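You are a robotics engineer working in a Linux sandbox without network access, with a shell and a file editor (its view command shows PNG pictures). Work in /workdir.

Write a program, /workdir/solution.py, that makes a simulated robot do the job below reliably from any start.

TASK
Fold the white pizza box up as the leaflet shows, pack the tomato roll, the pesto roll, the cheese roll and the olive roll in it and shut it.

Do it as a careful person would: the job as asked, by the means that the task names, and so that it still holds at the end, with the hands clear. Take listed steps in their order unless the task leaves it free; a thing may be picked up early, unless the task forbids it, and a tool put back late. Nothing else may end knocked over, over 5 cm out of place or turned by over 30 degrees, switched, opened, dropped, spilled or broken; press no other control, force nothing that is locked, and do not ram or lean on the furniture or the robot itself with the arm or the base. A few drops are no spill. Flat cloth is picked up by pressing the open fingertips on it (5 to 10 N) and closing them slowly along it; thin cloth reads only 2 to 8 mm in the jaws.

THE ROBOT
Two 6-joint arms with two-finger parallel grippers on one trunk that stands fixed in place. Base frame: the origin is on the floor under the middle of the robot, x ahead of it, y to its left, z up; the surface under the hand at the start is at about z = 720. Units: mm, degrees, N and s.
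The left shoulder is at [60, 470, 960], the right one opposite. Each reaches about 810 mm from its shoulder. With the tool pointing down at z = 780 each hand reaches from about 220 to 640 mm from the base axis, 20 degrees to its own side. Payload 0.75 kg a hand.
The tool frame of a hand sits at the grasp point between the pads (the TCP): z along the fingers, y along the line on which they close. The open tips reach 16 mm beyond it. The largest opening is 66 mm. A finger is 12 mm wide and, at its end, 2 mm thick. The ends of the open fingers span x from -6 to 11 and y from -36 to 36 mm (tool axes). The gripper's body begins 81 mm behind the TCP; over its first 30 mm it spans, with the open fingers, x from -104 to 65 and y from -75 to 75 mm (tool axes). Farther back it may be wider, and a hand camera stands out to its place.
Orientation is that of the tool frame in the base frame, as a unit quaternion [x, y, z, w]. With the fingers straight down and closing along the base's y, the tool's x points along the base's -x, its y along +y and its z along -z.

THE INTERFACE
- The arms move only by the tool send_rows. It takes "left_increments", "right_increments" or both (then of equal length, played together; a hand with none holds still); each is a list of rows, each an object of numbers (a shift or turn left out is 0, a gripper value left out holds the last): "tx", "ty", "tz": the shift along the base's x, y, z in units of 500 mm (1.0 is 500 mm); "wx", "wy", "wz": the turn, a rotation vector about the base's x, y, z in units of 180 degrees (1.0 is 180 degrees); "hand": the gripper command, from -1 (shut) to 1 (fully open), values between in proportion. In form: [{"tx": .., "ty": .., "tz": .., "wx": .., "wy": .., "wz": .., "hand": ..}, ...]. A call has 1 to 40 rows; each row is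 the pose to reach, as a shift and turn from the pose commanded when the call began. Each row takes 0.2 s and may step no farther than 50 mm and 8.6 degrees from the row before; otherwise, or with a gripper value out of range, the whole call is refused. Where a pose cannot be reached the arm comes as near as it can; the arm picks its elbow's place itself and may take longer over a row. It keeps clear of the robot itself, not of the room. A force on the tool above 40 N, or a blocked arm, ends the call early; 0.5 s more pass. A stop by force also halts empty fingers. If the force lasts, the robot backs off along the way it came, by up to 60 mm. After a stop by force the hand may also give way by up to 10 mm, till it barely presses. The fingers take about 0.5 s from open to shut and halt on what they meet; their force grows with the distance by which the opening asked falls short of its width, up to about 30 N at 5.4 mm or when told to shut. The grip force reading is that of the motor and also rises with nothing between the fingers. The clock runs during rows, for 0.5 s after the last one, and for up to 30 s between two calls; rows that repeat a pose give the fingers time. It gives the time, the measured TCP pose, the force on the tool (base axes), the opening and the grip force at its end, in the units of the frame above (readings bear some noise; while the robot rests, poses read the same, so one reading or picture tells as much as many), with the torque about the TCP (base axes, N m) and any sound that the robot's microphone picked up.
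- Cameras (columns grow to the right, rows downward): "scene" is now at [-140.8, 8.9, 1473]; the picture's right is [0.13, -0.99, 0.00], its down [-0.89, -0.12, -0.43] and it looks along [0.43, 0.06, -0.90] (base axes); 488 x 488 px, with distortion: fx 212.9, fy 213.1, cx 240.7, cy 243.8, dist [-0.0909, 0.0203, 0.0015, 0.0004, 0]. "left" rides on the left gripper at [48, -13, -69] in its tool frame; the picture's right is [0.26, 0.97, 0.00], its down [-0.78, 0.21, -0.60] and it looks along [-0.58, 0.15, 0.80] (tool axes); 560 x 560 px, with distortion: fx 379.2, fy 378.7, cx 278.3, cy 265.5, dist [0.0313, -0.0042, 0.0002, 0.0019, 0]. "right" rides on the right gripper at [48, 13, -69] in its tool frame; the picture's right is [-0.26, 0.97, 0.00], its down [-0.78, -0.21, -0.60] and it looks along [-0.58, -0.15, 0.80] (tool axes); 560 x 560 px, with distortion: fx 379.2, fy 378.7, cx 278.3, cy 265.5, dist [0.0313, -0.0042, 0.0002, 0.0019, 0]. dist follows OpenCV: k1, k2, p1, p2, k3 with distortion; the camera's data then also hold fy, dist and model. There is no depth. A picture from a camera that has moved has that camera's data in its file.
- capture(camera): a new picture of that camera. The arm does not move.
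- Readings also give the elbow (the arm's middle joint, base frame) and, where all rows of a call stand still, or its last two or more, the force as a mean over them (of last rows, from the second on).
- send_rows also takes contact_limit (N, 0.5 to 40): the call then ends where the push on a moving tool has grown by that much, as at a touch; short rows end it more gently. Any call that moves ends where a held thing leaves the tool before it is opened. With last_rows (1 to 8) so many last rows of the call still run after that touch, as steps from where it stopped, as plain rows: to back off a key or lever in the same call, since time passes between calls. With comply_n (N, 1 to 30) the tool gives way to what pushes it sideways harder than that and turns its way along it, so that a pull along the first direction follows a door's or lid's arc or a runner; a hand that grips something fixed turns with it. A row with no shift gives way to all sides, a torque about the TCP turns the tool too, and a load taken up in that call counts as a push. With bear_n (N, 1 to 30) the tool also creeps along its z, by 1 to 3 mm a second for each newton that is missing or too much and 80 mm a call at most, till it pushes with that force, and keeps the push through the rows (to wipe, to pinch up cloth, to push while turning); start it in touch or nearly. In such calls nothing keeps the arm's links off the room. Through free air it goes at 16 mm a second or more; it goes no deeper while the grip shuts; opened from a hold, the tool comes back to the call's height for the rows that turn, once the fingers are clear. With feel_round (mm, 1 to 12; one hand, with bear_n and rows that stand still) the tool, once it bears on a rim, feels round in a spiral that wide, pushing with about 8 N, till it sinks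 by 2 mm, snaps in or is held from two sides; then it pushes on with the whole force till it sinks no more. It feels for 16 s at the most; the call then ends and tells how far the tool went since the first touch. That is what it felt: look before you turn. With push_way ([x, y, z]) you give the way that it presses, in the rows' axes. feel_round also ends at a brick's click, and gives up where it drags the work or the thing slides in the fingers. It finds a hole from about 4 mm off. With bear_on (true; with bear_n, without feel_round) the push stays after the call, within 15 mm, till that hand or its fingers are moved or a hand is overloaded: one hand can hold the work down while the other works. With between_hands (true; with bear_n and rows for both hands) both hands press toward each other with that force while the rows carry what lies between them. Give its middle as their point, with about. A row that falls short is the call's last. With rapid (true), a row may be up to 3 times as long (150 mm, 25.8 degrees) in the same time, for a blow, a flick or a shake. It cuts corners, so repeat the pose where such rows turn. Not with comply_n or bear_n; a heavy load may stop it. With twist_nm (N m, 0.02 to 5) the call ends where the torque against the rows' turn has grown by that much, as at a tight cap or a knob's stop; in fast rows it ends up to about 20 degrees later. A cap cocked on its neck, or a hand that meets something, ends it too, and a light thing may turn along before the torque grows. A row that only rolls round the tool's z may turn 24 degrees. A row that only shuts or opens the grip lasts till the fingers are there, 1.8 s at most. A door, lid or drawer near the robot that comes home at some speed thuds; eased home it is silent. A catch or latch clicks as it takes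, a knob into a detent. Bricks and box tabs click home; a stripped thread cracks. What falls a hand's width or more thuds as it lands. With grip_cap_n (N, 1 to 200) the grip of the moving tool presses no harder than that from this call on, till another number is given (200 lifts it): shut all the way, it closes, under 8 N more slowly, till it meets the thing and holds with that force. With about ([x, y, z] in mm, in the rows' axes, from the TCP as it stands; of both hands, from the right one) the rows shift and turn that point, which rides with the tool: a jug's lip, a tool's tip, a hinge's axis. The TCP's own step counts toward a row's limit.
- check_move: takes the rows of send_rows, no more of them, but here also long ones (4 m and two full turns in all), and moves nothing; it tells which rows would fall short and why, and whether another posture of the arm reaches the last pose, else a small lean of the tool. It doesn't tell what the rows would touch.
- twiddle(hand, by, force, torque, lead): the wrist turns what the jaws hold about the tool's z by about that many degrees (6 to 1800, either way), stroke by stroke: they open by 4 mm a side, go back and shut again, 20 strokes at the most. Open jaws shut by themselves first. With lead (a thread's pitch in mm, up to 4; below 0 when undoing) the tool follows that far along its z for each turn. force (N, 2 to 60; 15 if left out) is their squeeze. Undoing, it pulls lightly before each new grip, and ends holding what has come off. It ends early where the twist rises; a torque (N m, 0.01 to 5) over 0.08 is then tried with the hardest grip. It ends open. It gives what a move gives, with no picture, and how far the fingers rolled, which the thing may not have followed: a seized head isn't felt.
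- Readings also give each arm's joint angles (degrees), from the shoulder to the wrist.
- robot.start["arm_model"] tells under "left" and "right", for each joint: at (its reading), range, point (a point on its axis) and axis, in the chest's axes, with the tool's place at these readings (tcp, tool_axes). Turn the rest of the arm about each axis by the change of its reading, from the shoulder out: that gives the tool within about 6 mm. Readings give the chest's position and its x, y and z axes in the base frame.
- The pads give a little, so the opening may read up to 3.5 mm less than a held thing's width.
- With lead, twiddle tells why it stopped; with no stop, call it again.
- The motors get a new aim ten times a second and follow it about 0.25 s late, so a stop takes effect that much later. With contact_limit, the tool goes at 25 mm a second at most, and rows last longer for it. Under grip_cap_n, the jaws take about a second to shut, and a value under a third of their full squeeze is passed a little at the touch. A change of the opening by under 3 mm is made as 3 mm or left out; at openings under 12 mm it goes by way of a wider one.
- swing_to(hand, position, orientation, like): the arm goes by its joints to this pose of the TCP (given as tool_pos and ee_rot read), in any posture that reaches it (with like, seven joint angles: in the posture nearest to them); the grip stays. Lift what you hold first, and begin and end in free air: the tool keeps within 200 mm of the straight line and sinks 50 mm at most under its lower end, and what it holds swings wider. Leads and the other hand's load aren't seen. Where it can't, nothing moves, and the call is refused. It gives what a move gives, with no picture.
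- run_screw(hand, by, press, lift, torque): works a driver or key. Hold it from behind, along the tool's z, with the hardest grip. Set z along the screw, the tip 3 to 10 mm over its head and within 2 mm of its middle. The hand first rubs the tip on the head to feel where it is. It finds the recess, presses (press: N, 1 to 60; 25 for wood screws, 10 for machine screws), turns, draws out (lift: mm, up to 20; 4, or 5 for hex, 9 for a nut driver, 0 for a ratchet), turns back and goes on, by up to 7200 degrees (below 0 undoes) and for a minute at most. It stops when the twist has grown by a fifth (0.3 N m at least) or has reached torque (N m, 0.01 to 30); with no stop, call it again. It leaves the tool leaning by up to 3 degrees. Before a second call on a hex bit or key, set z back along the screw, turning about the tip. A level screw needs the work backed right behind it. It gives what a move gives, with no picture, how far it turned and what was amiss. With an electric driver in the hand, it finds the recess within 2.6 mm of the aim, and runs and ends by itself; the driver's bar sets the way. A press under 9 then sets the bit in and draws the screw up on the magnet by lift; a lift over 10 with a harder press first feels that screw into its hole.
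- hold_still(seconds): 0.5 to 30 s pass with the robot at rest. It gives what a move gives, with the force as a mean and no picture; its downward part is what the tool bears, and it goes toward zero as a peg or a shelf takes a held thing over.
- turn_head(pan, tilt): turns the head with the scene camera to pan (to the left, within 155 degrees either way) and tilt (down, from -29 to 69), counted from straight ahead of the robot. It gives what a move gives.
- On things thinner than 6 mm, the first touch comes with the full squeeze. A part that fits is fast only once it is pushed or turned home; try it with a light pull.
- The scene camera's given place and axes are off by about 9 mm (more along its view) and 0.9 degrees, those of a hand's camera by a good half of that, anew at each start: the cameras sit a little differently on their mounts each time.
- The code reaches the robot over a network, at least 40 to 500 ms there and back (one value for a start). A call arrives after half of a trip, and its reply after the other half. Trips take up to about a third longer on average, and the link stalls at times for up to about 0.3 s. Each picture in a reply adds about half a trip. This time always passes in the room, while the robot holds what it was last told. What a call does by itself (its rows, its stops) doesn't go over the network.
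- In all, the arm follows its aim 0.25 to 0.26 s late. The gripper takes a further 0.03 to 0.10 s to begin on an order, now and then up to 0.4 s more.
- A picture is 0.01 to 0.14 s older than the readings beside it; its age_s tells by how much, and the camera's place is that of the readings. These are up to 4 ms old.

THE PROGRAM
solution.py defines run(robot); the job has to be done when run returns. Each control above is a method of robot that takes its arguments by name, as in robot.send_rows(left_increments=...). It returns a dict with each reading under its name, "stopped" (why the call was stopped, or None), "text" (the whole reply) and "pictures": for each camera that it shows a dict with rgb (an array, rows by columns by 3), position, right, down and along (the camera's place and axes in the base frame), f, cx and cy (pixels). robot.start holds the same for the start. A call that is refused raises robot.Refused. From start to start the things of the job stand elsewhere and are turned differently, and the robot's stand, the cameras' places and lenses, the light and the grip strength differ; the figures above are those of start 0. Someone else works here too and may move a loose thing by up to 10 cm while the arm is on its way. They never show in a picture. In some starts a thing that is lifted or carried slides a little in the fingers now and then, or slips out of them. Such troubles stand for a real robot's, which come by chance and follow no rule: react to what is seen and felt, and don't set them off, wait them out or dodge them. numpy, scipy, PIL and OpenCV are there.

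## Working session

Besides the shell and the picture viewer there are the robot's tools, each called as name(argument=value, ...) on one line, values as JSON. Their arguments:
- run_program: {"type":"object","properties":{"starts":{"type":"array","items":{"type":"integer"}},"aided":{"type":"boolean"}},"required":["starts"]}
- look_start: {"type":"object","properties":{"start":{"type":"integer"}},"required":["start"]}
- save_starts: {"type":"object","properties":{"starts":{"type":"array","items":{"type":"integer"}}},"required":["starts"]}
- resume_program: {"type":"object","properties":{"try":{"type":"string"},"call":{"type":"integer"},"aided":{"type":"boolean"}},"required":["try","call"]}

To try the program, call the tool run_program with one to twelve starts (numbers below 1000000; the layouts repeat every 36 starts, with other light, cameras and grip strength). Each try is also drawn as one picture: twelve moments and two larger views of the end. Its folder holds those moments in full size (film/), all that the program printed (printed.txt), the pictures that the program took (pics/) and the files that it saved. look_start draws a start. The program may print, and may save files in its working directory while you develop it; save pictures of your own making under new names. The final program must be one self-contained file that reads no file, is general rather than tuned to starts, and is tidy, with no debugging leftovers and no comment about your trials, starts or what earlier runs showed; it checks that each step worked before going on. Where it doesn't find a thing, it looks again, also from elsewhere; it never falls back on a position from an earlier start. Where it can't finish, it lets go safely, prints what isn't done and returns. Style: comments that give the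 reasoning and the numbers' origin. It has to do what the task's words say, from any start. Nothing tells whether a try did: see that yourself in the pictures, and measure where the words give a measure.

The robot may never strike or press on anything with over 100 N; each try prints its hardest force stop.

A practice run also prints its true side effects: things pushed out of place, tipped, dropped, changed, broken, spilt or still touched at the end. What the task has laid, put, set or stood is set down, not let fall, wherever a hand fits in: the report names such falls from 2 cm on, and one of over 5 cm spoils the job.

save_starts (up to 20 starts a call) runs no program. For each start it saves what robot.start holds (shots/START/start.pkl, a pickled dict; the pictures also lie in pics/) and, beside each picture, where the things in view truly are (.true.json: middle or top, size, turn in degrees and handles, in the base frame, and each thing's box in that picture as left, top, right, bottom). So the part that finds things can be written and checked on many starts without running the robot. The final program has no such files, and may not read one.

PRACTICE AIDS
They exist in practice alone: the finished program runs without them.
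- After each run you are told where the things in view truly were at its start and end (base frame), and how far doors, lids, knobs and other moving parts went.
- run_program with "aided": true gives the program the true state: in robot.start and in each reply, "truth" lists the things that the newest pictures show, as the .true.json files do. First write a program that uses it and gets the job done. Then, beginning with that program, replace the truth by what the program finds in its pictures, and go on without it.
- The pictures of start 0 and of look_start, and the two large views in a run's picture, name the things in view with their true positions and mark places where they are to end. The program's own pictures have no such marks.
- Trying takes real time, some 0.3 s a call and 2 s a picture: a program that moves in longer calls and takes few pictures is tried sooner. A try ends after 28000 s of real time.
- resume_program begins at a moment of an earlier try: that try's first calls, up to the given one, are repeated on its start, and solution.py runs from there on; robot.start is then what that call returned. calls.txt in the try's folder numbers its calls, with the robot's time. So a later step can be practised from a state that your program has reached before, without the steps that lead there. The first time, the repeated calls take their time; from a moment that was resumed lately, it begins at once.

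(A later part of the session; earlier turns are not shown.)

```bash
cd /workdir && cat src/d_bench.py
```

```text
# -------------------------------------------------------------------- looking, holding, moving

# Where the box lies for each piece of work: there both hands reach it, and stay clear of each
# other, of the robot's platform and of the leaflet. The third number is how far inside the
# table's near edge its middle has to be, for the fingers to have the table under them.
SPOTS = {'start far side': (385, 225, 75), 'far side': (385, 225, 75),
         'start near side': (445, 230, 172), 'near side': (425, 230, 75),
         'ears': (412, 258, 75), 'front wall': (420, 78, 75), 'back wall': (420, 40, 75),
         'far wing': (385, 20, 50), 'near wing': (460, 20, 75), 'rolls': (420, 12, 100)}
BOARD_LIMIT = -160  # at those spots the blank and the right hand need the table down to this y


class Bench(Rig):
    """The arms, and what they know of the things on the table."""

    def __init__(self, robot):
        super().__init__(robot)
        self.box, self.board = Box((430, 200, 0)), np.array([430, -150, 0.0])  # first guesses
        self.edge = 0  # the x of the table's near edge
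        self.board_home = None  # where the board stood, once it has been moved
        for arm in self.arms:
            arm.lens = View(robot.start['pictures'][arm.side], arm)  # to foresee what it would show
        self.wall_grip = None  # (spin, side lean) while the right hand pinches the front wall

    def obstacles(self):
        rolls = np.mgrid[-90:91:30, -90:91:30, 32:33].reshape(3, -1).T
        return np.vstack([self.box.cloud(), place(self.board, rolls)])

    def spot_for(self, work):
        x, y, inside = SPOTS[work]
        return np.array([max(x, self.edge + inside), y, 0])

    def move_to(self, arm, pose, opening=WIDE):
        self.travel(arm, pose, self.obstacles(), opening)

    def park(self, arm):
        self.move_to(arm, (SHOULDER[arm.side] + [280, 0, 60], DOWN))

    def shoot(self, arm):
        return View(self.robot.capture(camera=arm.side)['pictures'][arm.side], arm)

    def viewpoints(self, arm, target):
        """Poses from which the hand's camera faces target: the easiest, then ever other ones."""
        obstacles, poses, costs, used = self.obstacles(), [], [], []
        for heading, pitch, distance in product(range(-90, 91, 30), range(-25, 36, 15),
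                                                (270, 330, 400, 480, 570, 680)):
            axes = rz(arm.heading(target) + heading) @ ry(pitch) @ DOWN
            position = target - axes @ (arm.mount[0] + arm.mount[1][:, 2] * distance)
            # The leaflet stands at the table's far side, so the hand keeps to the near half.
            if position[0] < 480 and np.linalg.norm(obstacles - position, axis=1).min() > 90:
                poses.append((position, axes))
                costs.append(arm.strain(poses[-1:]) + abs(heading) / 6 + abs(pitch - 5) / 3
                             + abs(distance - 330) / 8)
        unlike = np.full(len(poses), 60.0)
        while poses and min(costs) < np.inf:
            best = int(np.argmin(costs - unlike))
            yield poses[best]
            costs[best] = np.inf
            turns = [np.linalg.norm(rotvec(axes @ poses[best][1].T)) for _, axes in poses]
            unlike = np.minimum(unlike, turns)

    def views(self, arm, target, count):
        for pose in islice(self.viewpoints(arm, target), count):
            self.move_to(arm, pose)
            yield self.shoot(arm)

    def survey(self):
        """Find the box and the board roughly, with the head's camera."""
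        for arm in self.arms:
            self.withdraw(arm)
        for pan in (None, 0, 30, -30):
            if pan is not None:
                self.robot.turn_head(pan=pan, tilt=60)
            view = View(self.robot.capture(camera='scene')['pictures']['scene'])
            box = self.box.but((430, 200, 0))
            score, spot = view.search([view.white], view.box_edges(box), box.spot, 260, range(-60, 61, 4), 11)
            board = find_board(view, (430, -150), 260)
            if score > 0.35 and board is not None:
                self.box, self.board = view.fit(box.but(spot), reaches=(3, 2))[0], board
                return
        raise GiveUp('the box or the board is not to be seen')

    def find_table_edge(self):
        """The nearest line along y from which on the head's picture is a third brighter."""
        view = View(self.robot.capture(camera='scene')['pictures']['scene'])
        # That camera is off by up to 25 mm on the table; the box, whose spot is known, shows by how much.
        seen = view.search([view.white], view.box_edges(self.box), self.box.spot, 44, range(-4, 5, 2), 4)[1]
        off = np.clip(seen[0] - self.box.spot[0], -25, 25)
        grid, rgb, _ = view.from_above(view.rgb, np.array([420 + off, 200, TABLE]), 400, 4)
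        brightness, x = np.log(rgb[..., 0] + 10), grid[:-3, 0, 0] + 6 - off
        rise = np.median(brightness[3:] - brightness[:-3], 1)
        self.edge = x[(rise > 0.3) & (x < self.box.spot[0] - 80) & (x < 400)].max(initial=0)

    def calibrate(self, arm):
        """Find an arm's errors from seven pictures of the card that lies flat."""
        # The joints read up to a few degrees wrong, the wrist's most. The camera sits some
        # millimetres off on its mount, most along its view, and half a degree askew.
        usual = np.array([1, 1, 1, 3, 3, 3, 4, 4, 7, 0.5, 0.5, 0.5])

        def misses(x):
            return np.concatenate([x[:12] / usual, (x[12:] - self.box.spot) / doubt] + [
                0.5 * ((view.pixels(place(x[12:], points), view.corrected(x[:12])) - pixels) * normals).sum(1)
                for view, points, pixels, normals in seen])

        for _ in range(3):
            # The left arm sets the frame, and the right one is brought to agree with it.
            doubt = np.array([40, 40, 10] if arm is self.left else [2, 2, 0.4])
            seen, x = [], np.r_[arm.errors, self.box.spot]
            for view in self.views(arm, place(self.box.spot, [0, -20, 0]), 7):
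                arm.lens.open |= view.open  # only the fingers are dark in every picture
                view.camera, box = view.corrected(x[:12]), self.box.but(x[12:])
                spot = view.search([view.white], view.box_edges(box), box.spot, 130, range(-16, 17, 2), 8)[1]
                box, (points, pixels, normals), counts = view.fit(box.but(spot), (), (20, 10, 5, 3), 3, 15)
                flat = points[:, 2] < TABLE + CARD + 1
                if flat.sum() > 40 and counts[0].sum() > 0.5 * counts[1].sum():
                    points = (points - place(box.spot, [0, 0, 0])) @ rz(box.spot[2])
                    seen.append((view, points[flat], pixels[flat], normals[flat]))
                    x = least_squares(misses, x, max_nfev=8).x
            if len(seen) >= 4 and np.percentile(abs(misses(x)), 90) < 2 and abs(misses(x)[12:15]).max() < 5:
                arm.errors, self.box = x[:12], self.box.but(x[12:])
                arm.goal = forward(arm.side, arm.aim + arm.errors[:6])
                return
            # The pictures disagree: the box has been moved between them.
            self.survey() if arm is self.left else self.look(self.left)
        raise GiveUp(f'the {arm.side} camera does not show the box clearly')

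    def look(self, arm, *creases):
        """Measure the box's spot, and the angles of these creases, with a hand's camera."""
        def vagueness(pose):
            arm.lens.camera = pose[0] + pose[1] @ arm.mount[0], pose[1] @ arm.mount[1]
            return arm.lens.vagueness(self.box, creases)

        for _ in range(2):
            middle, crease = (self.box.crease(name)[0] for name in ('floor', (('floor',) + creases)[-1]))
            poses = list(islice(self.viewpoints(arm, 0.3 * middle + 0.7 * crease), 12))
            # The easier viewpoints come first, and get a start of 8 % each.
            for k in np.argsort([vagueness(pose) * 1.08 ** k for k, pose in enumerate(poses)])[:3]:
                self.move_to(arm, poses[k])
                view = self.shoot(arm)
                box = view.locate(self.box, creases, 20) or view.locate(self.box, creases, 130)
                if box:
                    self.box = box
                    return
            self.survey()
        raise GiveUp(f'the {(creases + ("box",))[0]} is not to be seen')

    def look_at_board(self):
        for _ in range(2):
            for view in self.views(self.right, place(self.board, [0, 0, BOARD_HEIGHT]), 3):
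                board = find_board(view, self.board, 140)
                if board is not None:
                    self.board = board
                    return view
            self.survey()
        raise GiveUp('the board is not to be seen')

    def hover(self, arm, pose_of, opening):
        """Come to pose_of(), and see from there that the box is still where it was."""
        self.move_to(arm, pose_of(), opening)
        box, _, (found, sought) = self.shoot(arm).fit(self.box, (), (14, 7, 4), 4)
        if found.sum() > max(15, 0.4 * sought.sum()):
            self.box = box
        elif sought.sum() > 20:
            before = self.box.spot
            self.look(arm)
            if np.hypot(*(self.box.spot - before)[:2]) > 10:
                raise Astray
            self.move_to(arm, pose_of(), opening)

    def land(self, arm, pose_of, opening, force):
        """Set the fingers down on the box at pose_of() and press with that force."""
        self.hover(arm, lambda: moved(arm.above(pose_of(), 24), 45 * UP), opening)
        self.touch_down(arm, pose_of(), force)

    def touch_down(self, arm, pose, force):
        self.go(arm, arm.above(pose, 24), free=True)
        self.go(arm, arm.above(pose, 7), mm=8, free=True)
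        self.go(arm, pose, push=-2 * UP, mm=4)
        # The push counts from the height at which the fingers have come to rest.
        self.go(arm, moved(pose, (arm.pose()[0] - pose[0]) * UP), push=-force * UP, rest=1)

    def pinning(self, arm, point):
        """The pose that pins the card down at a point, leaning out of the other hand's way."""
        def pose(way):
            return leaning(point, arm.heading(point) + way[0], way[1])

        return pose(arm.choose(product((0, -25, 25), range(0, 43, 3)),
                               lambda w: [arm.above(pose(w), 24), pose(w)],
                               lambda w: abs(w[0]) + abs(w[1] - 35) / 2))

    def hold(self, arm, u, v, opening=WIDE, force=10):
        if arm.push.any():
            if np.linalg.norm(arm.tip() - place(self.box.spot, [u, v, CARD])) < 15:
                return
            self.rise(arm)
        self.land(arm, lambda: self.pinning(arm, place(self.box.spot, [u, v, CARD])), opening, force)

    def withdraw(self, arm):
        """Let go of the box and get out of the way."""
        if arm is self.right and self.wall_grip:
            self.grip(arm, 30, rest=1)
            self.wall_grip = None
        if arm.tip()[2] < TABLE + 65:
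            self.rise(arm)
        self.park(arm)

    def across(self, point, spin, lean=0, side_lean=0, gap=0, spot=None):
        """The hand over the box's middle line, with its body leaning toward the front by lean.

        With a spin of 0 or 180 it closes along v, and a gap puts the rear fingertip (below 0,
        the front one) on the point (v, z); with 90 or -90 it closes along u.
        """
        spot = self.box.spot if spot is None else spot
        axes = rz(spot[2]) @ rx(lean) @ ry(-side_lean) @ rz(spin) @ DOWN
        return at(place(spot, [0, *point]), axes, gap * ray(spin)[0])

    def slide(self, spot):
        """Bring the box to a spot. It can be turned only by a wall, and else keeps its yaw."""
        angles = self.box.angles
        for attempt in range(5):
            off, shut = self.box.spot - spot, angles['lid'] > 45
            by_wall = angles['far side'] > 70 and max(spot[0], self.box.spot[0]) < 485 and not shut
            if np.hypot(*off[:2]) < 10 + 3 * attempt and (abs(off[2]) < 3 + attempt or not by_wall):
                return
            with suppress(Astray):
                if not by_wall:
                    self.drag_box(spot, [0, 45, 54] if shut else [0, 40, CARD], 7 + attempt)
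                elif angles['front wall'] > 80:
                    self.carry_by_front(spot)
                else:
                    self.carry_by_side(spot)
            self.look(self.left)
        raise GiveUp('the box does not slide')

    def drag(self, arm, shift, force, mm):
        """Fingers grip better than the table does, so what they press on comes along."""
        pull = 0.4 * shift / max(np.linalg.norm(shift), 1)
        self.go(arm, moved(arm.goal, shift), mm=mm, push=force * (pull - UP))
        self.rise(arm)

    def drag_box(self, goal, point, force):
        def pose(spin):
            return at(place(self.box.spot, point), rz(self.box.spot[2] + spin) @ DOWN)

        def shift():
            return np.append(goal[:2] - self.box.spot[:2], 0)

        arm = self.left
        self.withdraw(self.right)
        spin = arm.choose(range(0, 360, 30), lambda k: [arm.above(pose(k), 24), pose(k), moved(pose(k), shift())])
        self.land(arm, lambda: pose(spin), WIDE, force)
        self.drag(arm, shift(), force, 10)
        self.box = self.box.but(self.box.spot + shift())

    def carry_by_side(self, spot):
        def pose(where, way):
            out, spin, v, lean = way
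            axes = rz(where[2]) @ ry(4 * out) @ rx(lean) @ rz(spin) @ DOWN
            return at(place(where, [101 * out, v, 28]), axes)

        arm = self.left
        self.withdraw(self.right)
        sides = [out for out, name in ((-1, 'near side'), (1, 'far side')) if self.box.angles[name] > 70]
        way = arm.choose(product(sides, (90, -90), (-60, 0, 60), range(-30, 31, 15)),
                         lambda w: [pose(where, w) for where in np.linspace(self.box.spot, spot, 3)],
                         lambda w: abs(w[3]) + abs(w[2]) / 20)
        self.pinch(arm, lambda: pose(self.box.spot, way), 70 * UP)
        self.go(arm, pose(spot, way), degrees=4, rest=1)
        self.box = self.box.but(spot)
        self.grip(arm, 30, rest=1)
        self.rise(arm)

    def pinch(self, arm, pose_of, away):
        """Shut the fingers on upright card at pose_of(), coming from away."""
        self.hover(arm, lambda: moved(pose_of(), away), 44)
        self.go(arm, pose_of(), free=True)
        self.grip(arm, 0)

    def take_front(self):
        """Pinch the double front wall, in a way that reaches all the spots for the lid's folds."""
        def pose(way, spot=None):
            return self.across((-90.5, 34), way[0], 0, way[1], spot=spot)

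        if not self.wall_grip:
            spots = self.box.spot, self.spot_for('far wing'), self.spot_for('near wing')
            way = self.right.choose(product((0, 180), range(0, 31, 10)),
                                    lambda w: [pose(w, spot) for spot in spots],
                                    lambda w: w[1] / 5)
            self.pinch(self.right, lambda: pose(way), 70 * UP)
            self.wall_grip = way

    def carry_by_front(self, spot):
        self.take_front()
        spin, side_lean = self.wall_grip
        self.go(self.right, self.across((-90.5, 33.5), spin, 0, side_lean, spot=spot), mm=12, degrees=4, rest=1)
        self.box = self.box.but(spot)

    def slide_board(self, goal):
        """Drag the board to goal (x, y), with the fingers pressed on it between the rolls."""
        arm = self.right
        for attempt in range(5):
            view = self.look_at_board()
            if np.hypot(*(self.board[:2] - goal)) < 12 + 3 * attempt:
                return
            middle = place(self.board, [0, 0, BOARD_HEIGHT])
            tops = [top for _, top in find_rolls(view, middle + ROLL_HEIGHT * UP, 140)]

            def crowding(point):
                return sum(max(0, 58 - np.hypot(*(top - point)[:2])) for top in tops)

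            point = min(place(self.board, np.mgrid[-50:51:5, -50:51:5, 12:13].reshape(3, -1).T),
                        key=lambda p: 10 * crowding(p) + np.linalg.norm(p - middle))
            shift = np.array([*(goal - self.board[:2]), 0])

            pose = arm.choose((leaning(point, arm.heading(point) + heading, lean)
                               for heading, lean in product((0, -20, 20), range(0, 41, 5))),
                              lambda p: [moved(p, 80 * UP), arm.above(p, 24), p, moved(p, shift)],
                              lambda p: np.degrees(np.arccos(-p[1][2, 2])) / 2)
            self.move_to(arm, moved(pose, 80 * UP), 34)
            tops = [top for _, top in find_rolls(self.shoot(arm), point + ROLL_HEIGHT * UP, 110)]
            if crowding(point) > 12:  # the board or a roll has been moved meanwhile
                continue
            if self.board_home is None:
                self.board_home = self.board[:2]
            force = 10 + 2 * attempt
            self.go(arm, moved(pose, 35 * UP), free=True)
            self.touch_down(arm, pose, force)
            self.drag(arm, shift, force, 8)
            self.board = self.board + shift
        raise GiveUp('the board does not slide')
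```

```bash
cd /workdir && cat src/b_see.py src/c_food.py
```

```text
# ----------------------------------------------------------------------------------- the box

CARD = 3.0  # its thickness; the creases turn about the middle of it


def mirrored(half):
    return half + [(-u, v) for u, v in half[::-1]]


def panel_table():
    """name: (parent, a point of its crease, the way out from the crease, convex outline).

    All in the flat blank's own axes, as measured in close pictures of it: from the middle of
    the floor, v towards the lid and u to the right of that, which is away from the robot.
    """
    def strip(parent, half_width, crease, end):
        outline = mirrored([(half_width, crease), (half_width, end)])
        return parent, (0, crease), 90 * np.sign(end), outline

    panels = {'floor': (None, (0, 0), 0, mirrored([(99, -94), (99, 94)])),
              'front wall': strip('floor', 100, -94, -145.1),
              'wall top': strip('front wall', 95.5, -145.1, -152),
              'inner wall': strip('wall top', 95.5, -152, -201.5),
              'back wall': strip('floor', 99, 94, 145),
              'lid': strip('back wall', 94.3, 145, 323),
              'lid flap': ('lid', (0, 323), 90, mirrored([(88, 323), (79, 364.5)]))}
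    side = [(99, -91), (150.2, -91), (150.2, 91), (99, 91)]
    ear = [(102.2, 90.7), (148.2, 90.7), (148.2, 129), (140, 150), (102.2, 150)]
    wing = [(94.3, 149.5), (105, 152.5), (120, 166.5), (137, 194), (137, 298), (94.3, 315)]
    for name, s in (('far', 1), ('near', -1)):
        panels[name + ' side'] = 'floor', (s * 99, 0), 90 - s * 90, np.array(side) * [s, 1]
        panels[name + ' wing'] = 'lid', (s * 94.3, 285), 90 - s * 90, np.array(wing) * [s, 1]
        for end, e in (('front', -1), ('back', 1)):
            outline = np.array(ear) * [s, e]
            panels[f'{name} {end} ear'] = name + ' side', (s * 127, e * 90.7), e * 90, outline
    return panels


class Panel:
    """One stiff piece of the card, with points along its rim and all over it."""

    def __init__(self, parent, crease, way_out, outline):
        self.parent, self.crease, self.way_out = parent, np.array([*crease, 0.0]), way_out
        corners = np.array(outline, float)
        ends = np.roll(corners, -1, 0)
        lengths = np.linalg.norm(ends - corners, axis=1)
        normals = (ends - corners)[:, ::-1] * [1, -1] / lengths[:, None]
        self.normals = normals * np.sign(((corners - corners.mean(0)) * normals).sum(1))[:, None]
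        self.limits = (corners * self.normals).sum(1)
        rim = [[*(a + (b - a) * t), 0, *normal, 0]
               for a, b, normal, length in zip(corners, ends, self.normals, lengths) if length > 8
               for t in np.linspace(3 / length, 1 - 3 / length, max(2, int(length / 5)))]
        self.rim, self.outward = np.hsplit(np.array(rim), 2)
        self.width = ((corners - crease) @ ray(way_out)).max()
        low, high = corners.min(0), corners.max(0)
        grid = np.mgrid[low[0]:high[0]:22, low[1]:high[1]:22, 0:1].reshape(3, -1).T
        self.cloud = np.vstack([self.rim[::3], grid[self.holds(grid)]])

    def holds(self, points, margin=0.0):
        return (points[:, :2] @ self.normals.T <= self.limits + margin).all(1)


PANELS = {name: Panel(*shape) for name, shape in panel_table().items()}
for piece in PANELS.values():
    piece.cut = ~np.any([other.holds(piece.rim + piece.outward, 0.1) for other in PANELS.values()], 0)


class Box:
    """The box's spot (x, y, yaw) and the angles of its creases, 0 when flat."""

    def __init__(self, spot, angles=()):
        self.spot = np.array(spot, float)
        self.angles = {**dict.fromkeys(PANELS, 0.0), **dict(angles)}

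    def but(self, spot=None, angles=()):
        return Box(self.spot if spot is None else spot, {**self.angles, **dict(angles)})

    def frames(self):
        """name: (shift, axes) that take the flat blank's points to where that panel is now."""
        frames = {None: (place(self.spot, [0, 0, CARD / 2]), rz(self.spot[2]))}
        for name, panel in PANELS.items():
            shift, axes = frames[panel.parent]
            if self.angles[name]:
                folded = axes @ rz(panel.way_out) @ ry(-self.angles[name]) @ rz(-panel.way_out)
                shift, axes = shift + (axes - folded) @ panel.crease, folded
            frames[name] = shift, axes
        return frames

    def crease(self, name):
        """A point of a crease, and axes there: x out along the unfolded flap, z out of its inside."""
        panel = PANELS[name]
        shift, axes = self.frames()[panel.parent]
        return shift + axes @ panel.crease, axes @ rz(panel.way_out)

    def cloud(self):
        frames = self.frames()
        return np.vstack([frames[name][0] + panel.cloud @ frames[name][1].T for name, panel in PANELS.items()])

    def edges(self, eye):
        """The rim points that, seen from eye, have white card on one side only.

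        Gives for each its panel's number and, on the flat blank, the point, the way to the dark
        side and the way along the rim.
        """
        frames, found = self.frames(), []
        for k, (name, panel) in enumerate(PANELS.items()):
            shift, axes = frames[name]
            local_eye = axes.T @ (eye - shift)
            sight = local_eye - panel.rim
            sight /= np.linalg.norm(sight, axis=1)[:, None]
            face, along = np.sign(local_eye[2]) * UP, np.cross(panel.outward, UP)
            # Rims that no crease joins to another panel show their brown cut, if they face the eye.
            brown = panel.cut & ((sight * panel.outward).sum(1) > 0.4)
            # An upright outer face may get its light from the table alone, and then looks like wood.
            white = (local_eye[2] > 0 or axes[2, 2] < -0.5) & (brown | (abs(sight[:, 2]) > 0.08))
            same = np.ones((len(sight), 1))
            found += [np.c_[k * same, panel.rim + face * CARD / 2, panel.outward - np.outer(brown, face),
                            along, panel.outward, brown, 0 * same][white],
                      np.c_[k * same, panel.rim - face * CARD / 2, face * same,
                            along, -face * same, brown, same][brown]]
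        found = np.vstack(found)
        owner, (flat, dark, along, off) = found[:, 0].astype(int), np.hsplit(found[:, 1:13], 4)
        brown, rear = found[:, 13:].T > 0
        beside, hidden, backed = self.points(owner, flat + 2 * off), False, False
        for k, (name, panel) in enumerate(PANELS.items()):
            shift, axes = frames[name]
            local_eye, sight = axes.T @ (eye - shift), (beside - eye) @ axes
            depth = -local_eye[2] / np.where(sight[:, 2] == 0, 1e-9, sight[:, 2])
            hit = (owner != k) & (depth > 0) & panel.holds(local_eye + sight * depth[:, None], 1.5)
            hidden, backed = hidden | hit & (depth < 1), backed | hit
        # A cut's rear rim shows only against white card, a face's rim only against its cut or wood.
        seen = ~hidden & np.where(rear, backed, brown | ~backed)
        return owner[seen], flat[seen], dark[seen], along[seen]

    def points(self, owner, flat):
        frames = self.frames()
        shifts, axes = (np.array([frames[name][k] for name in PANELS]) for k in (0, 1))
        return shifts[owner] + np.einsum('nij,nj->ni', axes[owner], flat)


def outer_face(end, lengths, angles):
    """(v, z) on the card's outside, so far along each panel before (-1) or behind (1) the floor."""
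    total = np.cumsum(angles)
    v, z = [94, CARD / 2] + ray(total) @ lengths + CARD / 2 * ray(total[-1] - 90)
    return np.array([end * v, z])


def carried_by(name):
    """The numbers of a panel and of those that hang on it."""
    family = {name}
    for other, panel in PANELS.items():
        if panel.parent in family:
            family.add(other)
    return [k for k, other in enumerate(PANELS) if other in family]


# ------------------------------------------------------------------------------------ seeing

def camera_of(picture):
    u, _, v = np.linalg.svd(np.array([picture['right'], picture['down'], picture['along']]).T)
    return np.array(picture['position'], float), u @ v


class View:
    """A picture with its lens, and the place of its camera."""

    def __init__(self, picture, arm=None):
        self.rgb = picture['rgb'].astype(np.float32)
        self.lens = [picture[key] for key in ('f', 'fy', 'cx', 'cy')] + list(picture['dist'][:4])
        self.told = self.camera = camera_of(picture)
        if arm:
            self.side, self.q = arm.side, arm.q.copy()
            self.camera = self.corrected(arm.errors)
        smooth = cv2.GaussianBlur(self.rgb, (0, 0), 0.8)
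        red, green, blue = np.moveaxis(smooth, 2, 0)
        # The robot is the only large black thing over the table.
        dark = (smooth.max(2) < 0.36 * np.percentile(smooth.max(2), 90)).astype(np.uint8)
        size = 11 if arm else 3
        dark = cv2.morphologyEx(dark, cv2.MORPH_OPEN, np.ones((size, size)))
        self.open = cv2.dilate(dark, np.ones((size + 2, size + 2))) == 0
        # Wood and the card's brown cut have about half as much blue as red, whatever the shade;
        # the board has three fifths as much green as red, the table four fifths.
        self.white = (blue - 0.5 * red) / 100
        self.reddish = (red - green) / (red + 20) / 0.2
        self.bright = np.log(green + 20)

    def corrected(self, errors):
        """The hand camera's place, given the errors of its arm."""
        (read, read_axes), (true, axes) = forward(self.side, self.q), forward(self.side, self.q + errors[:6])
        return (true + axes @ (read_axes.T @ (self.told[0] - read) + errors[6:9]),
                axes @ turn(errors[9:]) @ read_axes.T @ self.told[1])

    def pixels(self, points, camera=None):
        centre, axes = camera or self.camera
        fx, fy, cx, cy, k1, k2, p1, p2 = self.lens
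        x, y, z = np.moveaxis((points - centre) @ axes, -1, 0)
        x, y = x / np.maximum(z, 5), y / np.maximum(z, 5)
        r = np.minimum(x * x + y * y, 3)  # beyond the picture's corners the lens model fails
        radial = 1 + k1 * r + k2 * r * r
        return np.stack([fx * (x * radial + 2 * p1 * x * y + p2 * (r + 2 * x * x)) + cx,
                         fy * (y * radial + 2 * p2 * x * y + p1 * (r + 2 * y * y)) + cy], -1)

    def sample(self, image, pixels):
        """The image at the nearest pixels; 0 outside it."""
        padded = np.pad(image, [(1, 1)] * 2 + [(0, 0)] * (image.ndim - 2))
        index = np.clip(pixels + 1.5, 0, len(padded) - 1).astype(int)
        return padded[index[..., 1], index[..., 0]]

    def normals(self, points, outward, along):
        """Pixels of edge points, and the edge's outward normal in the picture."""
        pixels = self.pixels(points)
        across = (self.pixels(points + along) - pixels)[:, ::-1] * [1, -1]
        across *= np.sign((across * (self.pixels(points + outward) - pixels)).sum(1))[:, None]
        return pixels, across / (np.linalg.norm(across, axis=1)[:, None] + 1e-9)

    def slopes(self, image, blur):
        """The way in which the image falls; every clear edge counts the same, as about 1."""
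        smooth = cv2.GaussianBlur(image, (0, 0), blur)
        slopes = -np.dstack(np.gradient(smooth)[::-1]) * blur * 2.5 / 0.35
        slopes /= np.maximum(1, np.linalg.norm(slopes, axis=2))[..., None]
        return slopes * self.open[..., None]

    def search(self, images, edges, spot, reach, turns, step):
        """Slide and turn a thing's edges (points, outward, along) to where an image falls off."""
        pixel = np.linalg.norm(place(spot, [0, 0, 0]) - self.camera[0]) / self.lens[0]
        slopes = np.stack([self.slopes(image, max(1.2, 0.7 * step / pixel)) for image in images], 2)
        shifts = np.mgrid[-reach:reach + 1:step, -reach:reach + 1:step, 0:1].reshape(3, -1).T
        middle, best = place(spot, [0, 0, 0]), (-np.inf, spot)
        points, outward, along = (e[::len(e) // 150 + 1] for e in edges)
        for angle in turns:
            axes = rz(angle)
            turned = middle + (points - middle) @ axes.T
            normals = self.normals(turned, outward @ axes.T, along @ axes.T)[1]
            found = self.sample(slopes, self.pixels(turned + shifts[:, None]))
            score = np.einsum('spik,pk->spi', found, normals).max(2).mean(1)
            best = max(best, (score.max(), spot + [*shifts[score.argmax(), :2], angle]), key=lambda b: b[0])
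        return best

    def nearest_edges(self, image, pixels, normals, reach):
        """Where the image falls most steeply near each pixel, along its normal, and if it does."""
        steps = np.arange(-reach - 1, reach + 1.1, 0.5)
        probes = pixels[:, None] + normals[:, None] * steps[:, None]
        values = map_coordinates(image, [probes[..., 1], probes[..., 0]], order=1, mode='nearest')
        fall = (values[:, :-2] - values[:, 2:]) * self.sample(self.open, probes[:, 1:-1])
        k = (fall * np.exp(-0.5 * (steps[1:-1] / reach) ** 2))[:, 1:-1].argmax(1) + 1
        before, peak, after = (fall[np.arange(len(k)), k + i] for i in (-1, 0, 1))
        vertex = 0.5 * (before - after) / np.minimum(before - 2 * peak + after, -1e-6)
        return pixels + normals * (steps[1:-1][k] + 0.5 * np.clip(vertex, -1, 1))[:, None], peak > 0.06

    def box_edges(self, box, edges=None):
        """The box's visible edges in the base frame: points, outward and along."""
        owner, flat, outward, along = edges or box.edges(self.camera[0])
        points = box.points(owner, flat)
        return points, box.points(owner, flat + outward) - points, box.points(owner, flat + along) - points

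    def scan(self, box, name, angles):
        """The box with that angle of a crease at which its flap's edges show best."""
        slopes = self.slopes(self.white, 2.5)

        def score(trial):
            pixels, normals = self.normals(*self.box_edges(trial))
            # An edge that is in plain view and doesn't show counts against the angle.
            return (self.sample(slopes, pixels) * normals).sum() - 0.35 * self.sample(self.open, pixels).sum()

        return max((box.but(angles={name: angle}) for angle in angles), key=score)

    def fit(self, box, creases=(), reaches=(9, 5, 3), doubt=40, slack=1):
        """Fit the box's spot, which may be off by doubt mm, and these creases to the nearest edges.

        The camera may be off by slack times 1.5 mm and 0.3 degrees. Gives the box, the edges
        found (points, pixels, normals), and for each panel how many were found and looked for.
        """
        start, first_camera = box, self.camera
        spread = np.r_[doubt, doubt, doubt / 3, slack * np.repeat([1.5, 0.3], 3), [15] * len(creases)]

        def guess(x):
            angles = {name: start.angles[name] + change for name, change in zip(creases, x[9:])}
            return start.but(start.spot + x[:3], angles), (first_camera[0] + x[3:6], turn(x[6:9]) @ first_camera[1])

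        def misses(x):
            trial, camera = guess(x)
            return ((self.pixels(trial.points(owner, flat), camera) - found) * normals).sum(1)

        x = np.zeros(len(spread))
        for reach in reaches:
            edges = box.edges(self.camera[0])
            pixels, normals = self.normals(*self.box_edges(box, edges))
            in_view = self.sample(self.open, pixels)
            found, good = self.nearest_edges(self.white, pixels, normals, reach)
            owner, flat, found, normals = (e[good & in_view] for e in (edges[0], edges[1], found, normals))
            for _ in range(3):
                # Far misses are other edges. Neighbours err alike, so each counts as 2.5 px off.
                weight = 0.4 / np.sqrt(1 + (misses(x) / max(0.6, reach / 5)) ** 2)
                x = least_squares(lambda x: np.r_[weight * misses(x), x / spread], x, max_nfev=2).x
            box, self.camera = guess(x)
        close = abs(misses(x)) < 1.5
        counts = np.array([np.bincount(o, minlength=len(PANELS)) for o in (owner[close], edges[0][in_view])])
        self.camera = first_camera
        return box, (box.points(owner, flat)[close], found[close], normals[close]), counts

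    def vagueness(self, box, creases):
        """How far off a fit to this view would leave the spot and the creases, in mm and degrees."""
        owner, flat, *_ = edges = box.edges(self.camera[0])
        pixels, normals = self.normals(*self.box_edges(box, edges))
        trials = ([box.but(box.spot + step) for step in np.eye(3)]
                  + [box.but(angles={name: box.angles[name] + 1}) for name in creases])
        # Raised flaps stand less surely than what lies on the table.
        weight = np.where(box.points(owner, flat)[:, 2] < TABLE + 8, 0.4, 0.2) * self.sample(self.open, pixels)
        j = weight * [((self.pixels(trial.points(owner, flat)) - pixels) * normals).sum(1) for trial in trials]
        return np.sqrt(np.trace(np.linalg.inv(j @ j.T + 0.01 * np.eye(len(j)))))

    def locate(self, box, creases, reach):
        """The box as the picture shows it, within reach mm of its spot; None if that is unclear."""
        turns = np.linspace(-1, 1, 9 + reach // 10) * reach / 4
        spot = self.search([self.white], self.box_edges(box), box.spot, reach, turns, 4 + reach / 30)[1]
        box = self.fit(box.but(spot))[0]
        for name in creases:
            box = self.scan(box, name, range(-8, 121, 4))
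        box, _, (found, sought) = self.fit(box, creases)
        for panels in map(carried_by, creases):
            if found[panels].sum() < max(5, 0.5 * sought[panels].sum()):
                return None
        return box if found.sum() > max(40, 0.6 * sought.sum()) else None

    def from_above(self, image, middle, reach, step):
        """The image on the level plane through middle, rows along x, and where it is in view."""
        grid = middle + np.moveaxis(np.mgrid[-reach:reach:step, -reach:reach:step, 0:1][..., 0], 0, 2)
        pixels = self.pixels(grid).astype(np.float32)
        return grid, cv2.remap(image, pixels, None, cv2.INTER_LINEAR), self.sample(self.open, pixels)


# ----------------------------------------------------------------------- the board and rolls

BOARD_HALF, BOARD_HEIGHT = 97.0, 12.0  # it measures 190 by 200
ROLL_RADIUS, ROLL_HEIGHT = 26.5, 20.0
ROLLS = ('tomato', 'pesto', 'cheese', 'olive')


def board_edges(spot):
    """Points along the board's rim, with the ways outward and along."""
    rim = np.array([[BOARD_HALF, t, BOARD_HEIGHT / 2, 1, 0, 0, 0, 1, 0] for t in range(-88, 89, 8)], float)
    rim = np.vstack([(rim.reshape(-1, 3) @ rz(k).T).reshape(-1, 9) for k in range(0, 360, 90)])
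    return place(spot, rim[:, :3]), rim[:, 3:6] @ rz(spot[2]).T, rim[:, 6:] @ rz(spot[2]).T


def find_board(view, near, reach):
    """The spot of the board, which is square enough for its yaw to count within 90 degrees."""
    # It is redder than the table, and brighter than the room beyond the table's edge.
    spot, images = np.array([*near[:2], 0.0]), (view.reddish, view.bright)
    score, spot = view.search(images, board_edges(spot), spot, reach, range(-45, 45, 5), 8)
    _, spot = view.search(images, board_edges(spot), spot, 9, range(-4, 5), 1.5)
    return spot if score > 0.42 else None


def find_rolls(view, middle, reach):
    """The rolls whose tops are level with middle: (filling, the middle of the top)."""
    grid, rgb, clear = view.from_above(view.rgb, middle, reach, 1.0)
    # On a spiral all edges face its middle. Doubled angles make dark and light edges alike.
    smooth = cv2.GaussianBlur(np.log(rgb + 20), (0, 0), 0.8)
    slope = np.gradient(smooth, axis=0) + 1j * np.gradient(smooth, axis=1)
    facing = (slope ** 2).sum(2) / ((abs(slope) ** 2).sum(2) + 0.04 ** 2) * clear
    x, y = np.mgrid[-27:28, -27:28]
    radius = np.hypot(x, y)
    ring = (radius > 3) & (radius < ROLL_RADIUS)
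    kernel = np.exp(2j * np.arctan2(y, x)) * ring / ring.sum()
    score = sum(cv2.filter2D(part(facing), -1, part(kernel), borderType=cv2.BORDER_CONSTANT)
                for part in (np.real, np.imag))
    rolls = []
    while score.max() > 0.31:  # a spiral scores 0.4 to 0.7, straight edges up to 0.25
        top = grid[np.unravel_index(score.argmax(), score.shape)]
        distance = np.linalg.norm(grid - top, axis=2)
        rolls.append((filling(rgb[distance < 19] + 1), top))
        score[distance < 45] = 0
    return sorted(rolls, key=lambda roll: ROLLS.index(roll[0]))


def filling(colours):
    """Which roll has these colours on its top: green, black, red or only yellow with the dough."""
    red, green, _ = colours.T
    if np.percentile(green / red, 85) > 1.08:
        return 'pesto'
    if np.percentile(red, 15) < 0.55 * np.percentile(red, 90):
        return 'olive'
    return 'tomato' if np.percentile(green / red, 15) < 0.55 else 'cheese'
```

```bash
cd /workdir && cat dev/rig.py dev/mk dev/tr2.py dev/tr3.py; ls; ls tries | tail -20
```

```text
# ===== dev harness
import pickle,os,sys,glob,time,traceback
np.set_printoptions(precision=1,suppress=True,linewidth=200)
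DRY=os.getcwd()=='/tmp/dry'
TRUE={'near side':'left side','far side':'right side','near front ear':'left front ear','far front ear':'right front ear','near back ear':'left back ear','far back ear':'right back ear','near wing':'left lid wing','far wing':'right lid wing'}
SHORT={n:''.join(w[0] for w in n.split()).upper() for n in PANELS if n!='floor'}; SHORT.update({'far wing':'FWG','near wing':'NWG'})
class Spy:
    def __init__(s,robot,n=0):
        s.r=robot; s.start=robot.start; s.Refused=robot.Refused; s.n=n; s.T={}; s.now={}; s.note(robot.start); s.views=[]; s.clock=0; s.calls=[]
    def note(s,r):
        s.last=r; s.clock=r.get('clock',getattr(s,'clock',0))
        if 'truth' in r:
            t=r['truth']; t=t['things'] if isinstance(t,dict) else t
            s.now={x['name'].replace('white pizza box','').strip():x for x in t}; s.T.update(s.now)
    def __getattr__(s,k):
        f=getattr(s.r,k)
        def g(**kw):
            r=f(**kw); s.n+=1; s.note(r)
            s.calls.append((s.n,k,sys._getframe(1).f_code.co_name,[x.name for x in traceback.extract_stack()][-7:-1],{a:b for a,b in r.items() if a not in('pictures','truth')},{a:(t.get('now'),t.get('centre'),t.get('yaw')) for a,t in s.now.items()}))
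            snd=[l for l in r['text'].split('\n') if 'heard' in l or 'approached as far' in l]
            if snd or r['stopped']: print('  !',s.n,[x.name for x in traceback.extract_stack() if x.name not in('send','play','go','g','<module>')][-2:],(r['stopped'] or '')[:60],[l[:60] for l in snd])
            return r
        return g
    def angles(s): return {n:s.now[TRUE.get(n,n)]['now'] for n in SHORT if TRUE.get(n,n) in s.now and 'now' in s.now[TRUE.get(n,n)]}
    def state(s):
        b=s.now.get('')
        return (f"{b['centre'][:2]} y{b['yaw']:.0f} " if b else '')+' '.join(f'{SHORT[n]}{a:.0f}' for n,a in s.angles().items() if abs(a)>.5)
def watch(cls,name,after):
    f=getattr(cls,name)
    def g(self,*a,**k):
        r=f(self,*a,**k); after(self,r,*a); return r
    g.__name__=name; setattr(cls,name,g)
def _shot(job,view,arm):
    s=job.robot; s.views.append(dict(n=s.n,side=arm.side,q=arm.q.copy(),errors=arm.errors.copy(),spot=job.box.spot,angles=job.box.angles,board=job.board,truth=s.now,pic=s.last['pictures'][arm.side],why=[x.name for x in traceback.extract_stack()][-6:-2]))
def _look(job,r,arm,*creases):
    s=job.robot; A=s.angles(); b=s.now.get(''); d=job.box.spot-[*b['centre'][:2],b['yaw']] if b else job.box.spot
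    print(f" {s.n}look{arm.side[0]} {d.round().astype(int)}",*[f"{SHORT[n]}{job.box.angles[n]:.0f}/{A.get(n,np.nan):.0f}" for n in creases],end=';')
    if not DRY: save(job)
def _op(name):
    def f(job,r,*a):
        s=job.robot; F=[np.linalg.norm(c[4][h+'_contact_force']) for c in s.calls[-14:] if name in c[3] and 'left_contact_force' in c[4] for h in ('left','right')]
        m=[c[5].get(TRUE.get(a[0],a[0]),[0])[0] or 0 for c in s.calls[-9:]] if a and isinstance(a[0],str) else []
        print(f' {name}'+(f'(F{max(F):.0f}'+(f' max{max(m):.0f}' if m else '')+')' if F else ''),end='')
    return f
watch(Bench,'shoot',_shot); watch(Bench,'look',_look)
watch(Bench,'calibrate',lambda job,r,arm:print(f' {job.robot.n}cal',arm.errors[:6],job.box.spot,end=';'))
watch(Bench,'find_table_edge',lambda job,r:print(' edge',job.edge,end=';'))
watch(Bench,'look_at_board',lambda job,r:print(f' {job.robot.n}board',job.board.round(),job.robot.now.get('serving board',{}).get('centre','')[:2],end=';'))
for _n in ('nip','sweep','bend','roll_front','seat_front','lift_lid','move_roll','close_lid'): watch(Job,_n,_op(_n))
for _n in ('drag_box','carry_by_side','survey'): watch(Bench,_n,_op(_n))
def save(job):
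    s=job.robot; job.robot=None
    state=dict(job.__dict__,arms=None,**{a.side:dict({k:v for k,v in a.__dict__.items() if k!='other'},lens={k:v for k,v in a.lens.__dict__.items() if k in('lens','open')}) for a in job.arms},box=(job.box.spot,job.box.angles))
    job.robot=s; pickle.dump(state,open(f'ck_{s.n}.pkl','wb'))
def load(robot,run,n):
    job=Job.__new__(Job); st=pickle.load(open(glob.glob(f'/workdir/runs/{run}*')[0]+f'/ck_{n}.pkl','rb')); job.__dict__=st
    for h in ('left','right'): a=Arm.__new__(Arm); a.__dict__=st[h]; setattr(job,h,a)
    for h in ('left','right'):
        a=st[h]; v=View.__new__(View)
        if hasattr(a,'lens'): v.__dict__=a.lens
        else:
            V=[d for d in pickle.load(open(glob.glob(f'/workdir/runs/064_start{run.split("start")[1]}')[0]+'/views.pkl','rb')) if d['side']==h][:7]; v=View(V[0]['pic'],a)
            for d in V: v.open|=View(d['pic'],a).open
            c,ax=camera_of(V[0]['pic']); p,t=forward(h,V[0]['q']); a.mount=t.T@(c-p),t.T@ax
        a.lens=v
    job.arms=job.left,job.right; job.left.other,job.right.other=job.right,job.left; job.box=Box(*st['box']); job.robot=Spy(robot,n); return job
def drive(job,steps):
    s=job.robot
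    try:
        for step in steps:
            job.stage=step.__name__; step(); job.done=step.__name__; save(job); print(f'\n== {step.__name__} ck{s.n} t{s.clock:.0f} {s.state() if VERBOSE else ""}')
        for arm in job.arms: job.withdraw(arm)
        print('END',s.state())
    except Exception as e:
        print('\nFAILED',s.n,repr(e),[f'{x.name}:{x.lineno}' for x in traceback.extract_tb(e.__traceback__)][1:],s.state())
    finally:
        if not DRY: pickle.dump(s.views,open('views.pkl','wb')); pickle.dump(s.calls,open('calls.pkl','wb'))
VERBOSE=True
def run(robot):
    job=load(robot,*RESUME) if RESUME else Job(Spy(robot))
    steps=list(job.steps()); names=[f.__name__ for f in steps]
    first=0 if not RESUME else names.index(job.stage)+(job.stage==job.done) if job.stage in names else 2
    drive(job,steps[first:names.index(LAST)+1 if LAST else None])
#!/bin/bash
# mk [last step|-] [run call] : dev build ; mk final
cd /workdir
if [ "$1" = final ]; then cat src/*.py > solution.py; python3 -m py_compile solution.py; exit; fi
cat src/*.py dev/rig.py > solution.py
[ -n "$X" ] && cat dev/$X.py >> solution.py
[ -z "$1" -o "$1" = - ] && echo "LAST=None" >> solution.py || echo "LAST='$1'" >> solution.py
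[ -z "$2" ] && echo "RESUME=None" >> solution.py || echo "RESUME=('$2',$3)" >> solution.py
python3 -m py_compile solution.py
exec(open('/workdir/dev/L.py').read())
run,name,a,b=sys.argv[1],sys.argv[2],int(sys.argv[3]),int(sys.argv[4]); side=sys.argv[5] if len(sys.argv)>5 else 'left'
V=views(run)
for n,k,f,stack,r,T in calls(run):
    if a<=n<=b and k!='capture':
        d=[d for d in V if d['n']<=n+3][-1]; e=[d for d in V if d['side']==side and d['n']<=n+3][-1]['errors']
        arm=Arm.__new__(Arm); arm.side=side; arm.errors=e; arm.read(r); O,E=Box(d['spot'],d['angles']).crease(name)
        tips=sorted([((arm.tip(s)-O)@E+[0,0,1.5]).round(1).tolist() for s in (1,-1)]); R=E.T@arm.pose()[1]
        print(n,[x for x in stack if x not in('send','play','go')][-1],f"g{arm.gap:.1f} S{r[side+'_grasp_force']:.0f}",tips[0][::2],tips[1][::2],f"t{np.degrees(np.arctan2(R[0,2],-R[2,2])):.1f} s{np.degrees(np.arcsin(R[1,2])):.1f}",(np.array(r[side+'_contact_force'])@E).round(),T.get(TRUE.get(name,name),['?'])[0],T.get('',[0,'??'])[1][:2])
exec(open('/workdir/dev/L.py').read())
run,a,b=sys.argv[1],int(sys.argv[2]),int(sys.argv[3]); V=views(run)
def errs(side,n):
    c=[d for d in V if d['side']==side]; return ([d for d in c if d['n']<=n+3] or c)[-1]['errors'] if c else np.zeros(12)
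for n,k,f,stack,r,T in calls(run):
    if a<=n<=b and k!='capture':
        o=[]
        for side in ('left','right'):
            arm=Arm.__new__(Arm); arm.side=side; arm.errors=errs(side,n); arm.read(r); o+=[arm.tip()-[0,0,720],np.array(r[side+'_contact_force']).round(),f'g{arm.gap:.0f}']
        print(n,[x for x in stack if x not in('send','play','go')][-1],*o,T.get('',[0,'??',0])[1][:2],T.get('',[0,0,0])[2])
__pycache__
dev
pics
runs
shots
solution.py
src
start0
tab.py
vls: cannot access 'tries': No such file or directory
```

```bash
cd /workdir && ls runs | tail -8; cat runs/076*/printed.txt; cat dev/L.py
```

```text
069_start111
070_start111
071_start111
072_start111
073_start111
074_start111
075_start111
076_start111
 39lookl [-10  -5   0]; drag_box(F20) 50lookl [-10  -5  -1]; nip(F33 max6) 66lookl [-10  -6   0] FS2/2; drag_box(F20) 77lookl [-10  -5   0]; nip(F37 max30) 93lookl [-10  -6   0] FS11/11; drag_box(F19) 104lookl [-10  -5   0]; sweep(F29 max150) 120lookl [-10  -5   0] FS89/89;  ! 121 ['withdraw', 'rise']  ['right hand out of reach, approached as far as the arm can: r']
  ! 122 ['move_to', 'travel']  ['right hand out of reach, approached as far as the arm can: r']
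  ! 123 ['withdraw', 'rise'] stopped in row 2 (right hand): the force on the tool passed  ['right hand out of reach, approached as far as the arm can: r']
  ! 124 ['move_to', 'travel'] stopped in row 4 (right hand): the force on the tool passed  []
 carry_by_side(F23) 133lookl [-10  -8   0];  ! 144 ['fold', 'nip']  ['left hand out of reach, approached as far as the arm can: ro']
  ! 146 ['fold', 'nip'] stopped in row 5 (left hand): the force on the tool passed i []
 nip(F27 max6) 149lookl [-10  -5   0] NS-0/0;  ! 160 ['fold', 'nip']  ['left hand out of reach, approached as far as the arm can: ro']
  ! 162 ['fold', 'nip'] stopped in row 5 (left hand): the force on the tool passed i []
 nip(F30 max7) 165lookl [-10  -5   0] NS0/0; carry_by_side(F29) 176lookl [-10  -5   0]; nip(F27 max6) 192lookl [-11  -4   0] NS1/0; nip(F30 max6) 208lookl [-11  -4   0] NS0/0;  ! 219 ['fold', 'nip']  ['left hand out of reach, approached as far as the arm can: ro']
  ! 221 ['fold', 'nip'] stopped in row 4 (left hand): the force on the tool passed i []
 nip(F31 max5) 224lookl [-10  -5   0] NS0/1; carry_by_side(F29) 234lookl [-10  -4   0]; nip(F28 max6) 250lookl [-11  -4   0] NS-0/0;  ! 261 ['fold', 'nip']  ['left hand out of reach, approached as far as the arm can: ro']
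 nip(F26 max6) 266lookl [-10  -4   0] NS-1/0; nip(F33 max6) 282lookl [-10  -5   0] NS-1/0;
FAILED 282 GiveUp('the near side does not stay folded') ['raise_sides:1337', 'fold:1198'] [460.0, 240.0] y0 FS86
import glob,pickle,sys,os
for _f in sorted(glob.glob('/workdir/src/*.py')): exec(compile(open(_f).read(),_f,'exec'))
np.set_printoptions(precision=1,suppress=True,linewidth=200)
TRUE={'near side':'left side','far side':'right side','near front ear':'left front ear','far front ear':'right front ear','near back ear':'left back ear','far back ear':'right back ear','near wing':'left lid wing','far wing':'right lid wing'}
def rdir(r): 
    a,_,b=r.partition(':'); return sorted(glob.glob(f'/workdir/runs/{a}_start{b or "*"}'))[0]
def views(r): return pickle.load(open(rdir(r)+'/views.pkl','rb'))
def calls(r): return pickle.load(open(rdir(r)+'/calls.pkl','rb'))
class A: pass
def view_of(d):
    a=A(); a.side,a.q,a.errors=d['side'],d['q'],d['errors']; return View(d['pic'],a)
def draw(v,box=None,size=420,tag='',found=None):
    im=v.rgb[...,::-1].astype(np.uint8).copy()
    if box is not None:
        for p in v.pixels(v.box_edges(box)[0]):
            if abs(p).max()<2000: cv2.circle(im,tuple(p.round().astype(int).tolist()),1,(0,0,255),-1)
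    if found is not None:
        for p in found: cv2.circle(im,tuple(p.round().astype(int).tolist()),2,(0,200,0),-1)
    im=cv2.resize(im,(size,size),interpolation=cv2.INTER_AREA); cv2.putText(im,str(tag),(3,20),0,.6,(0,255,0),2); return im
def grid(ims,w=4):
    ims=list(ims); w=min(w,len(ims))
    while len(ims)%w: ims.append(ims[0]*0)
    cv2.imwrite('/workdir/v/a.png',np.vstack([np.hstack(ims[i:i+w]) for i in range(0,len(ims),w)]))
```

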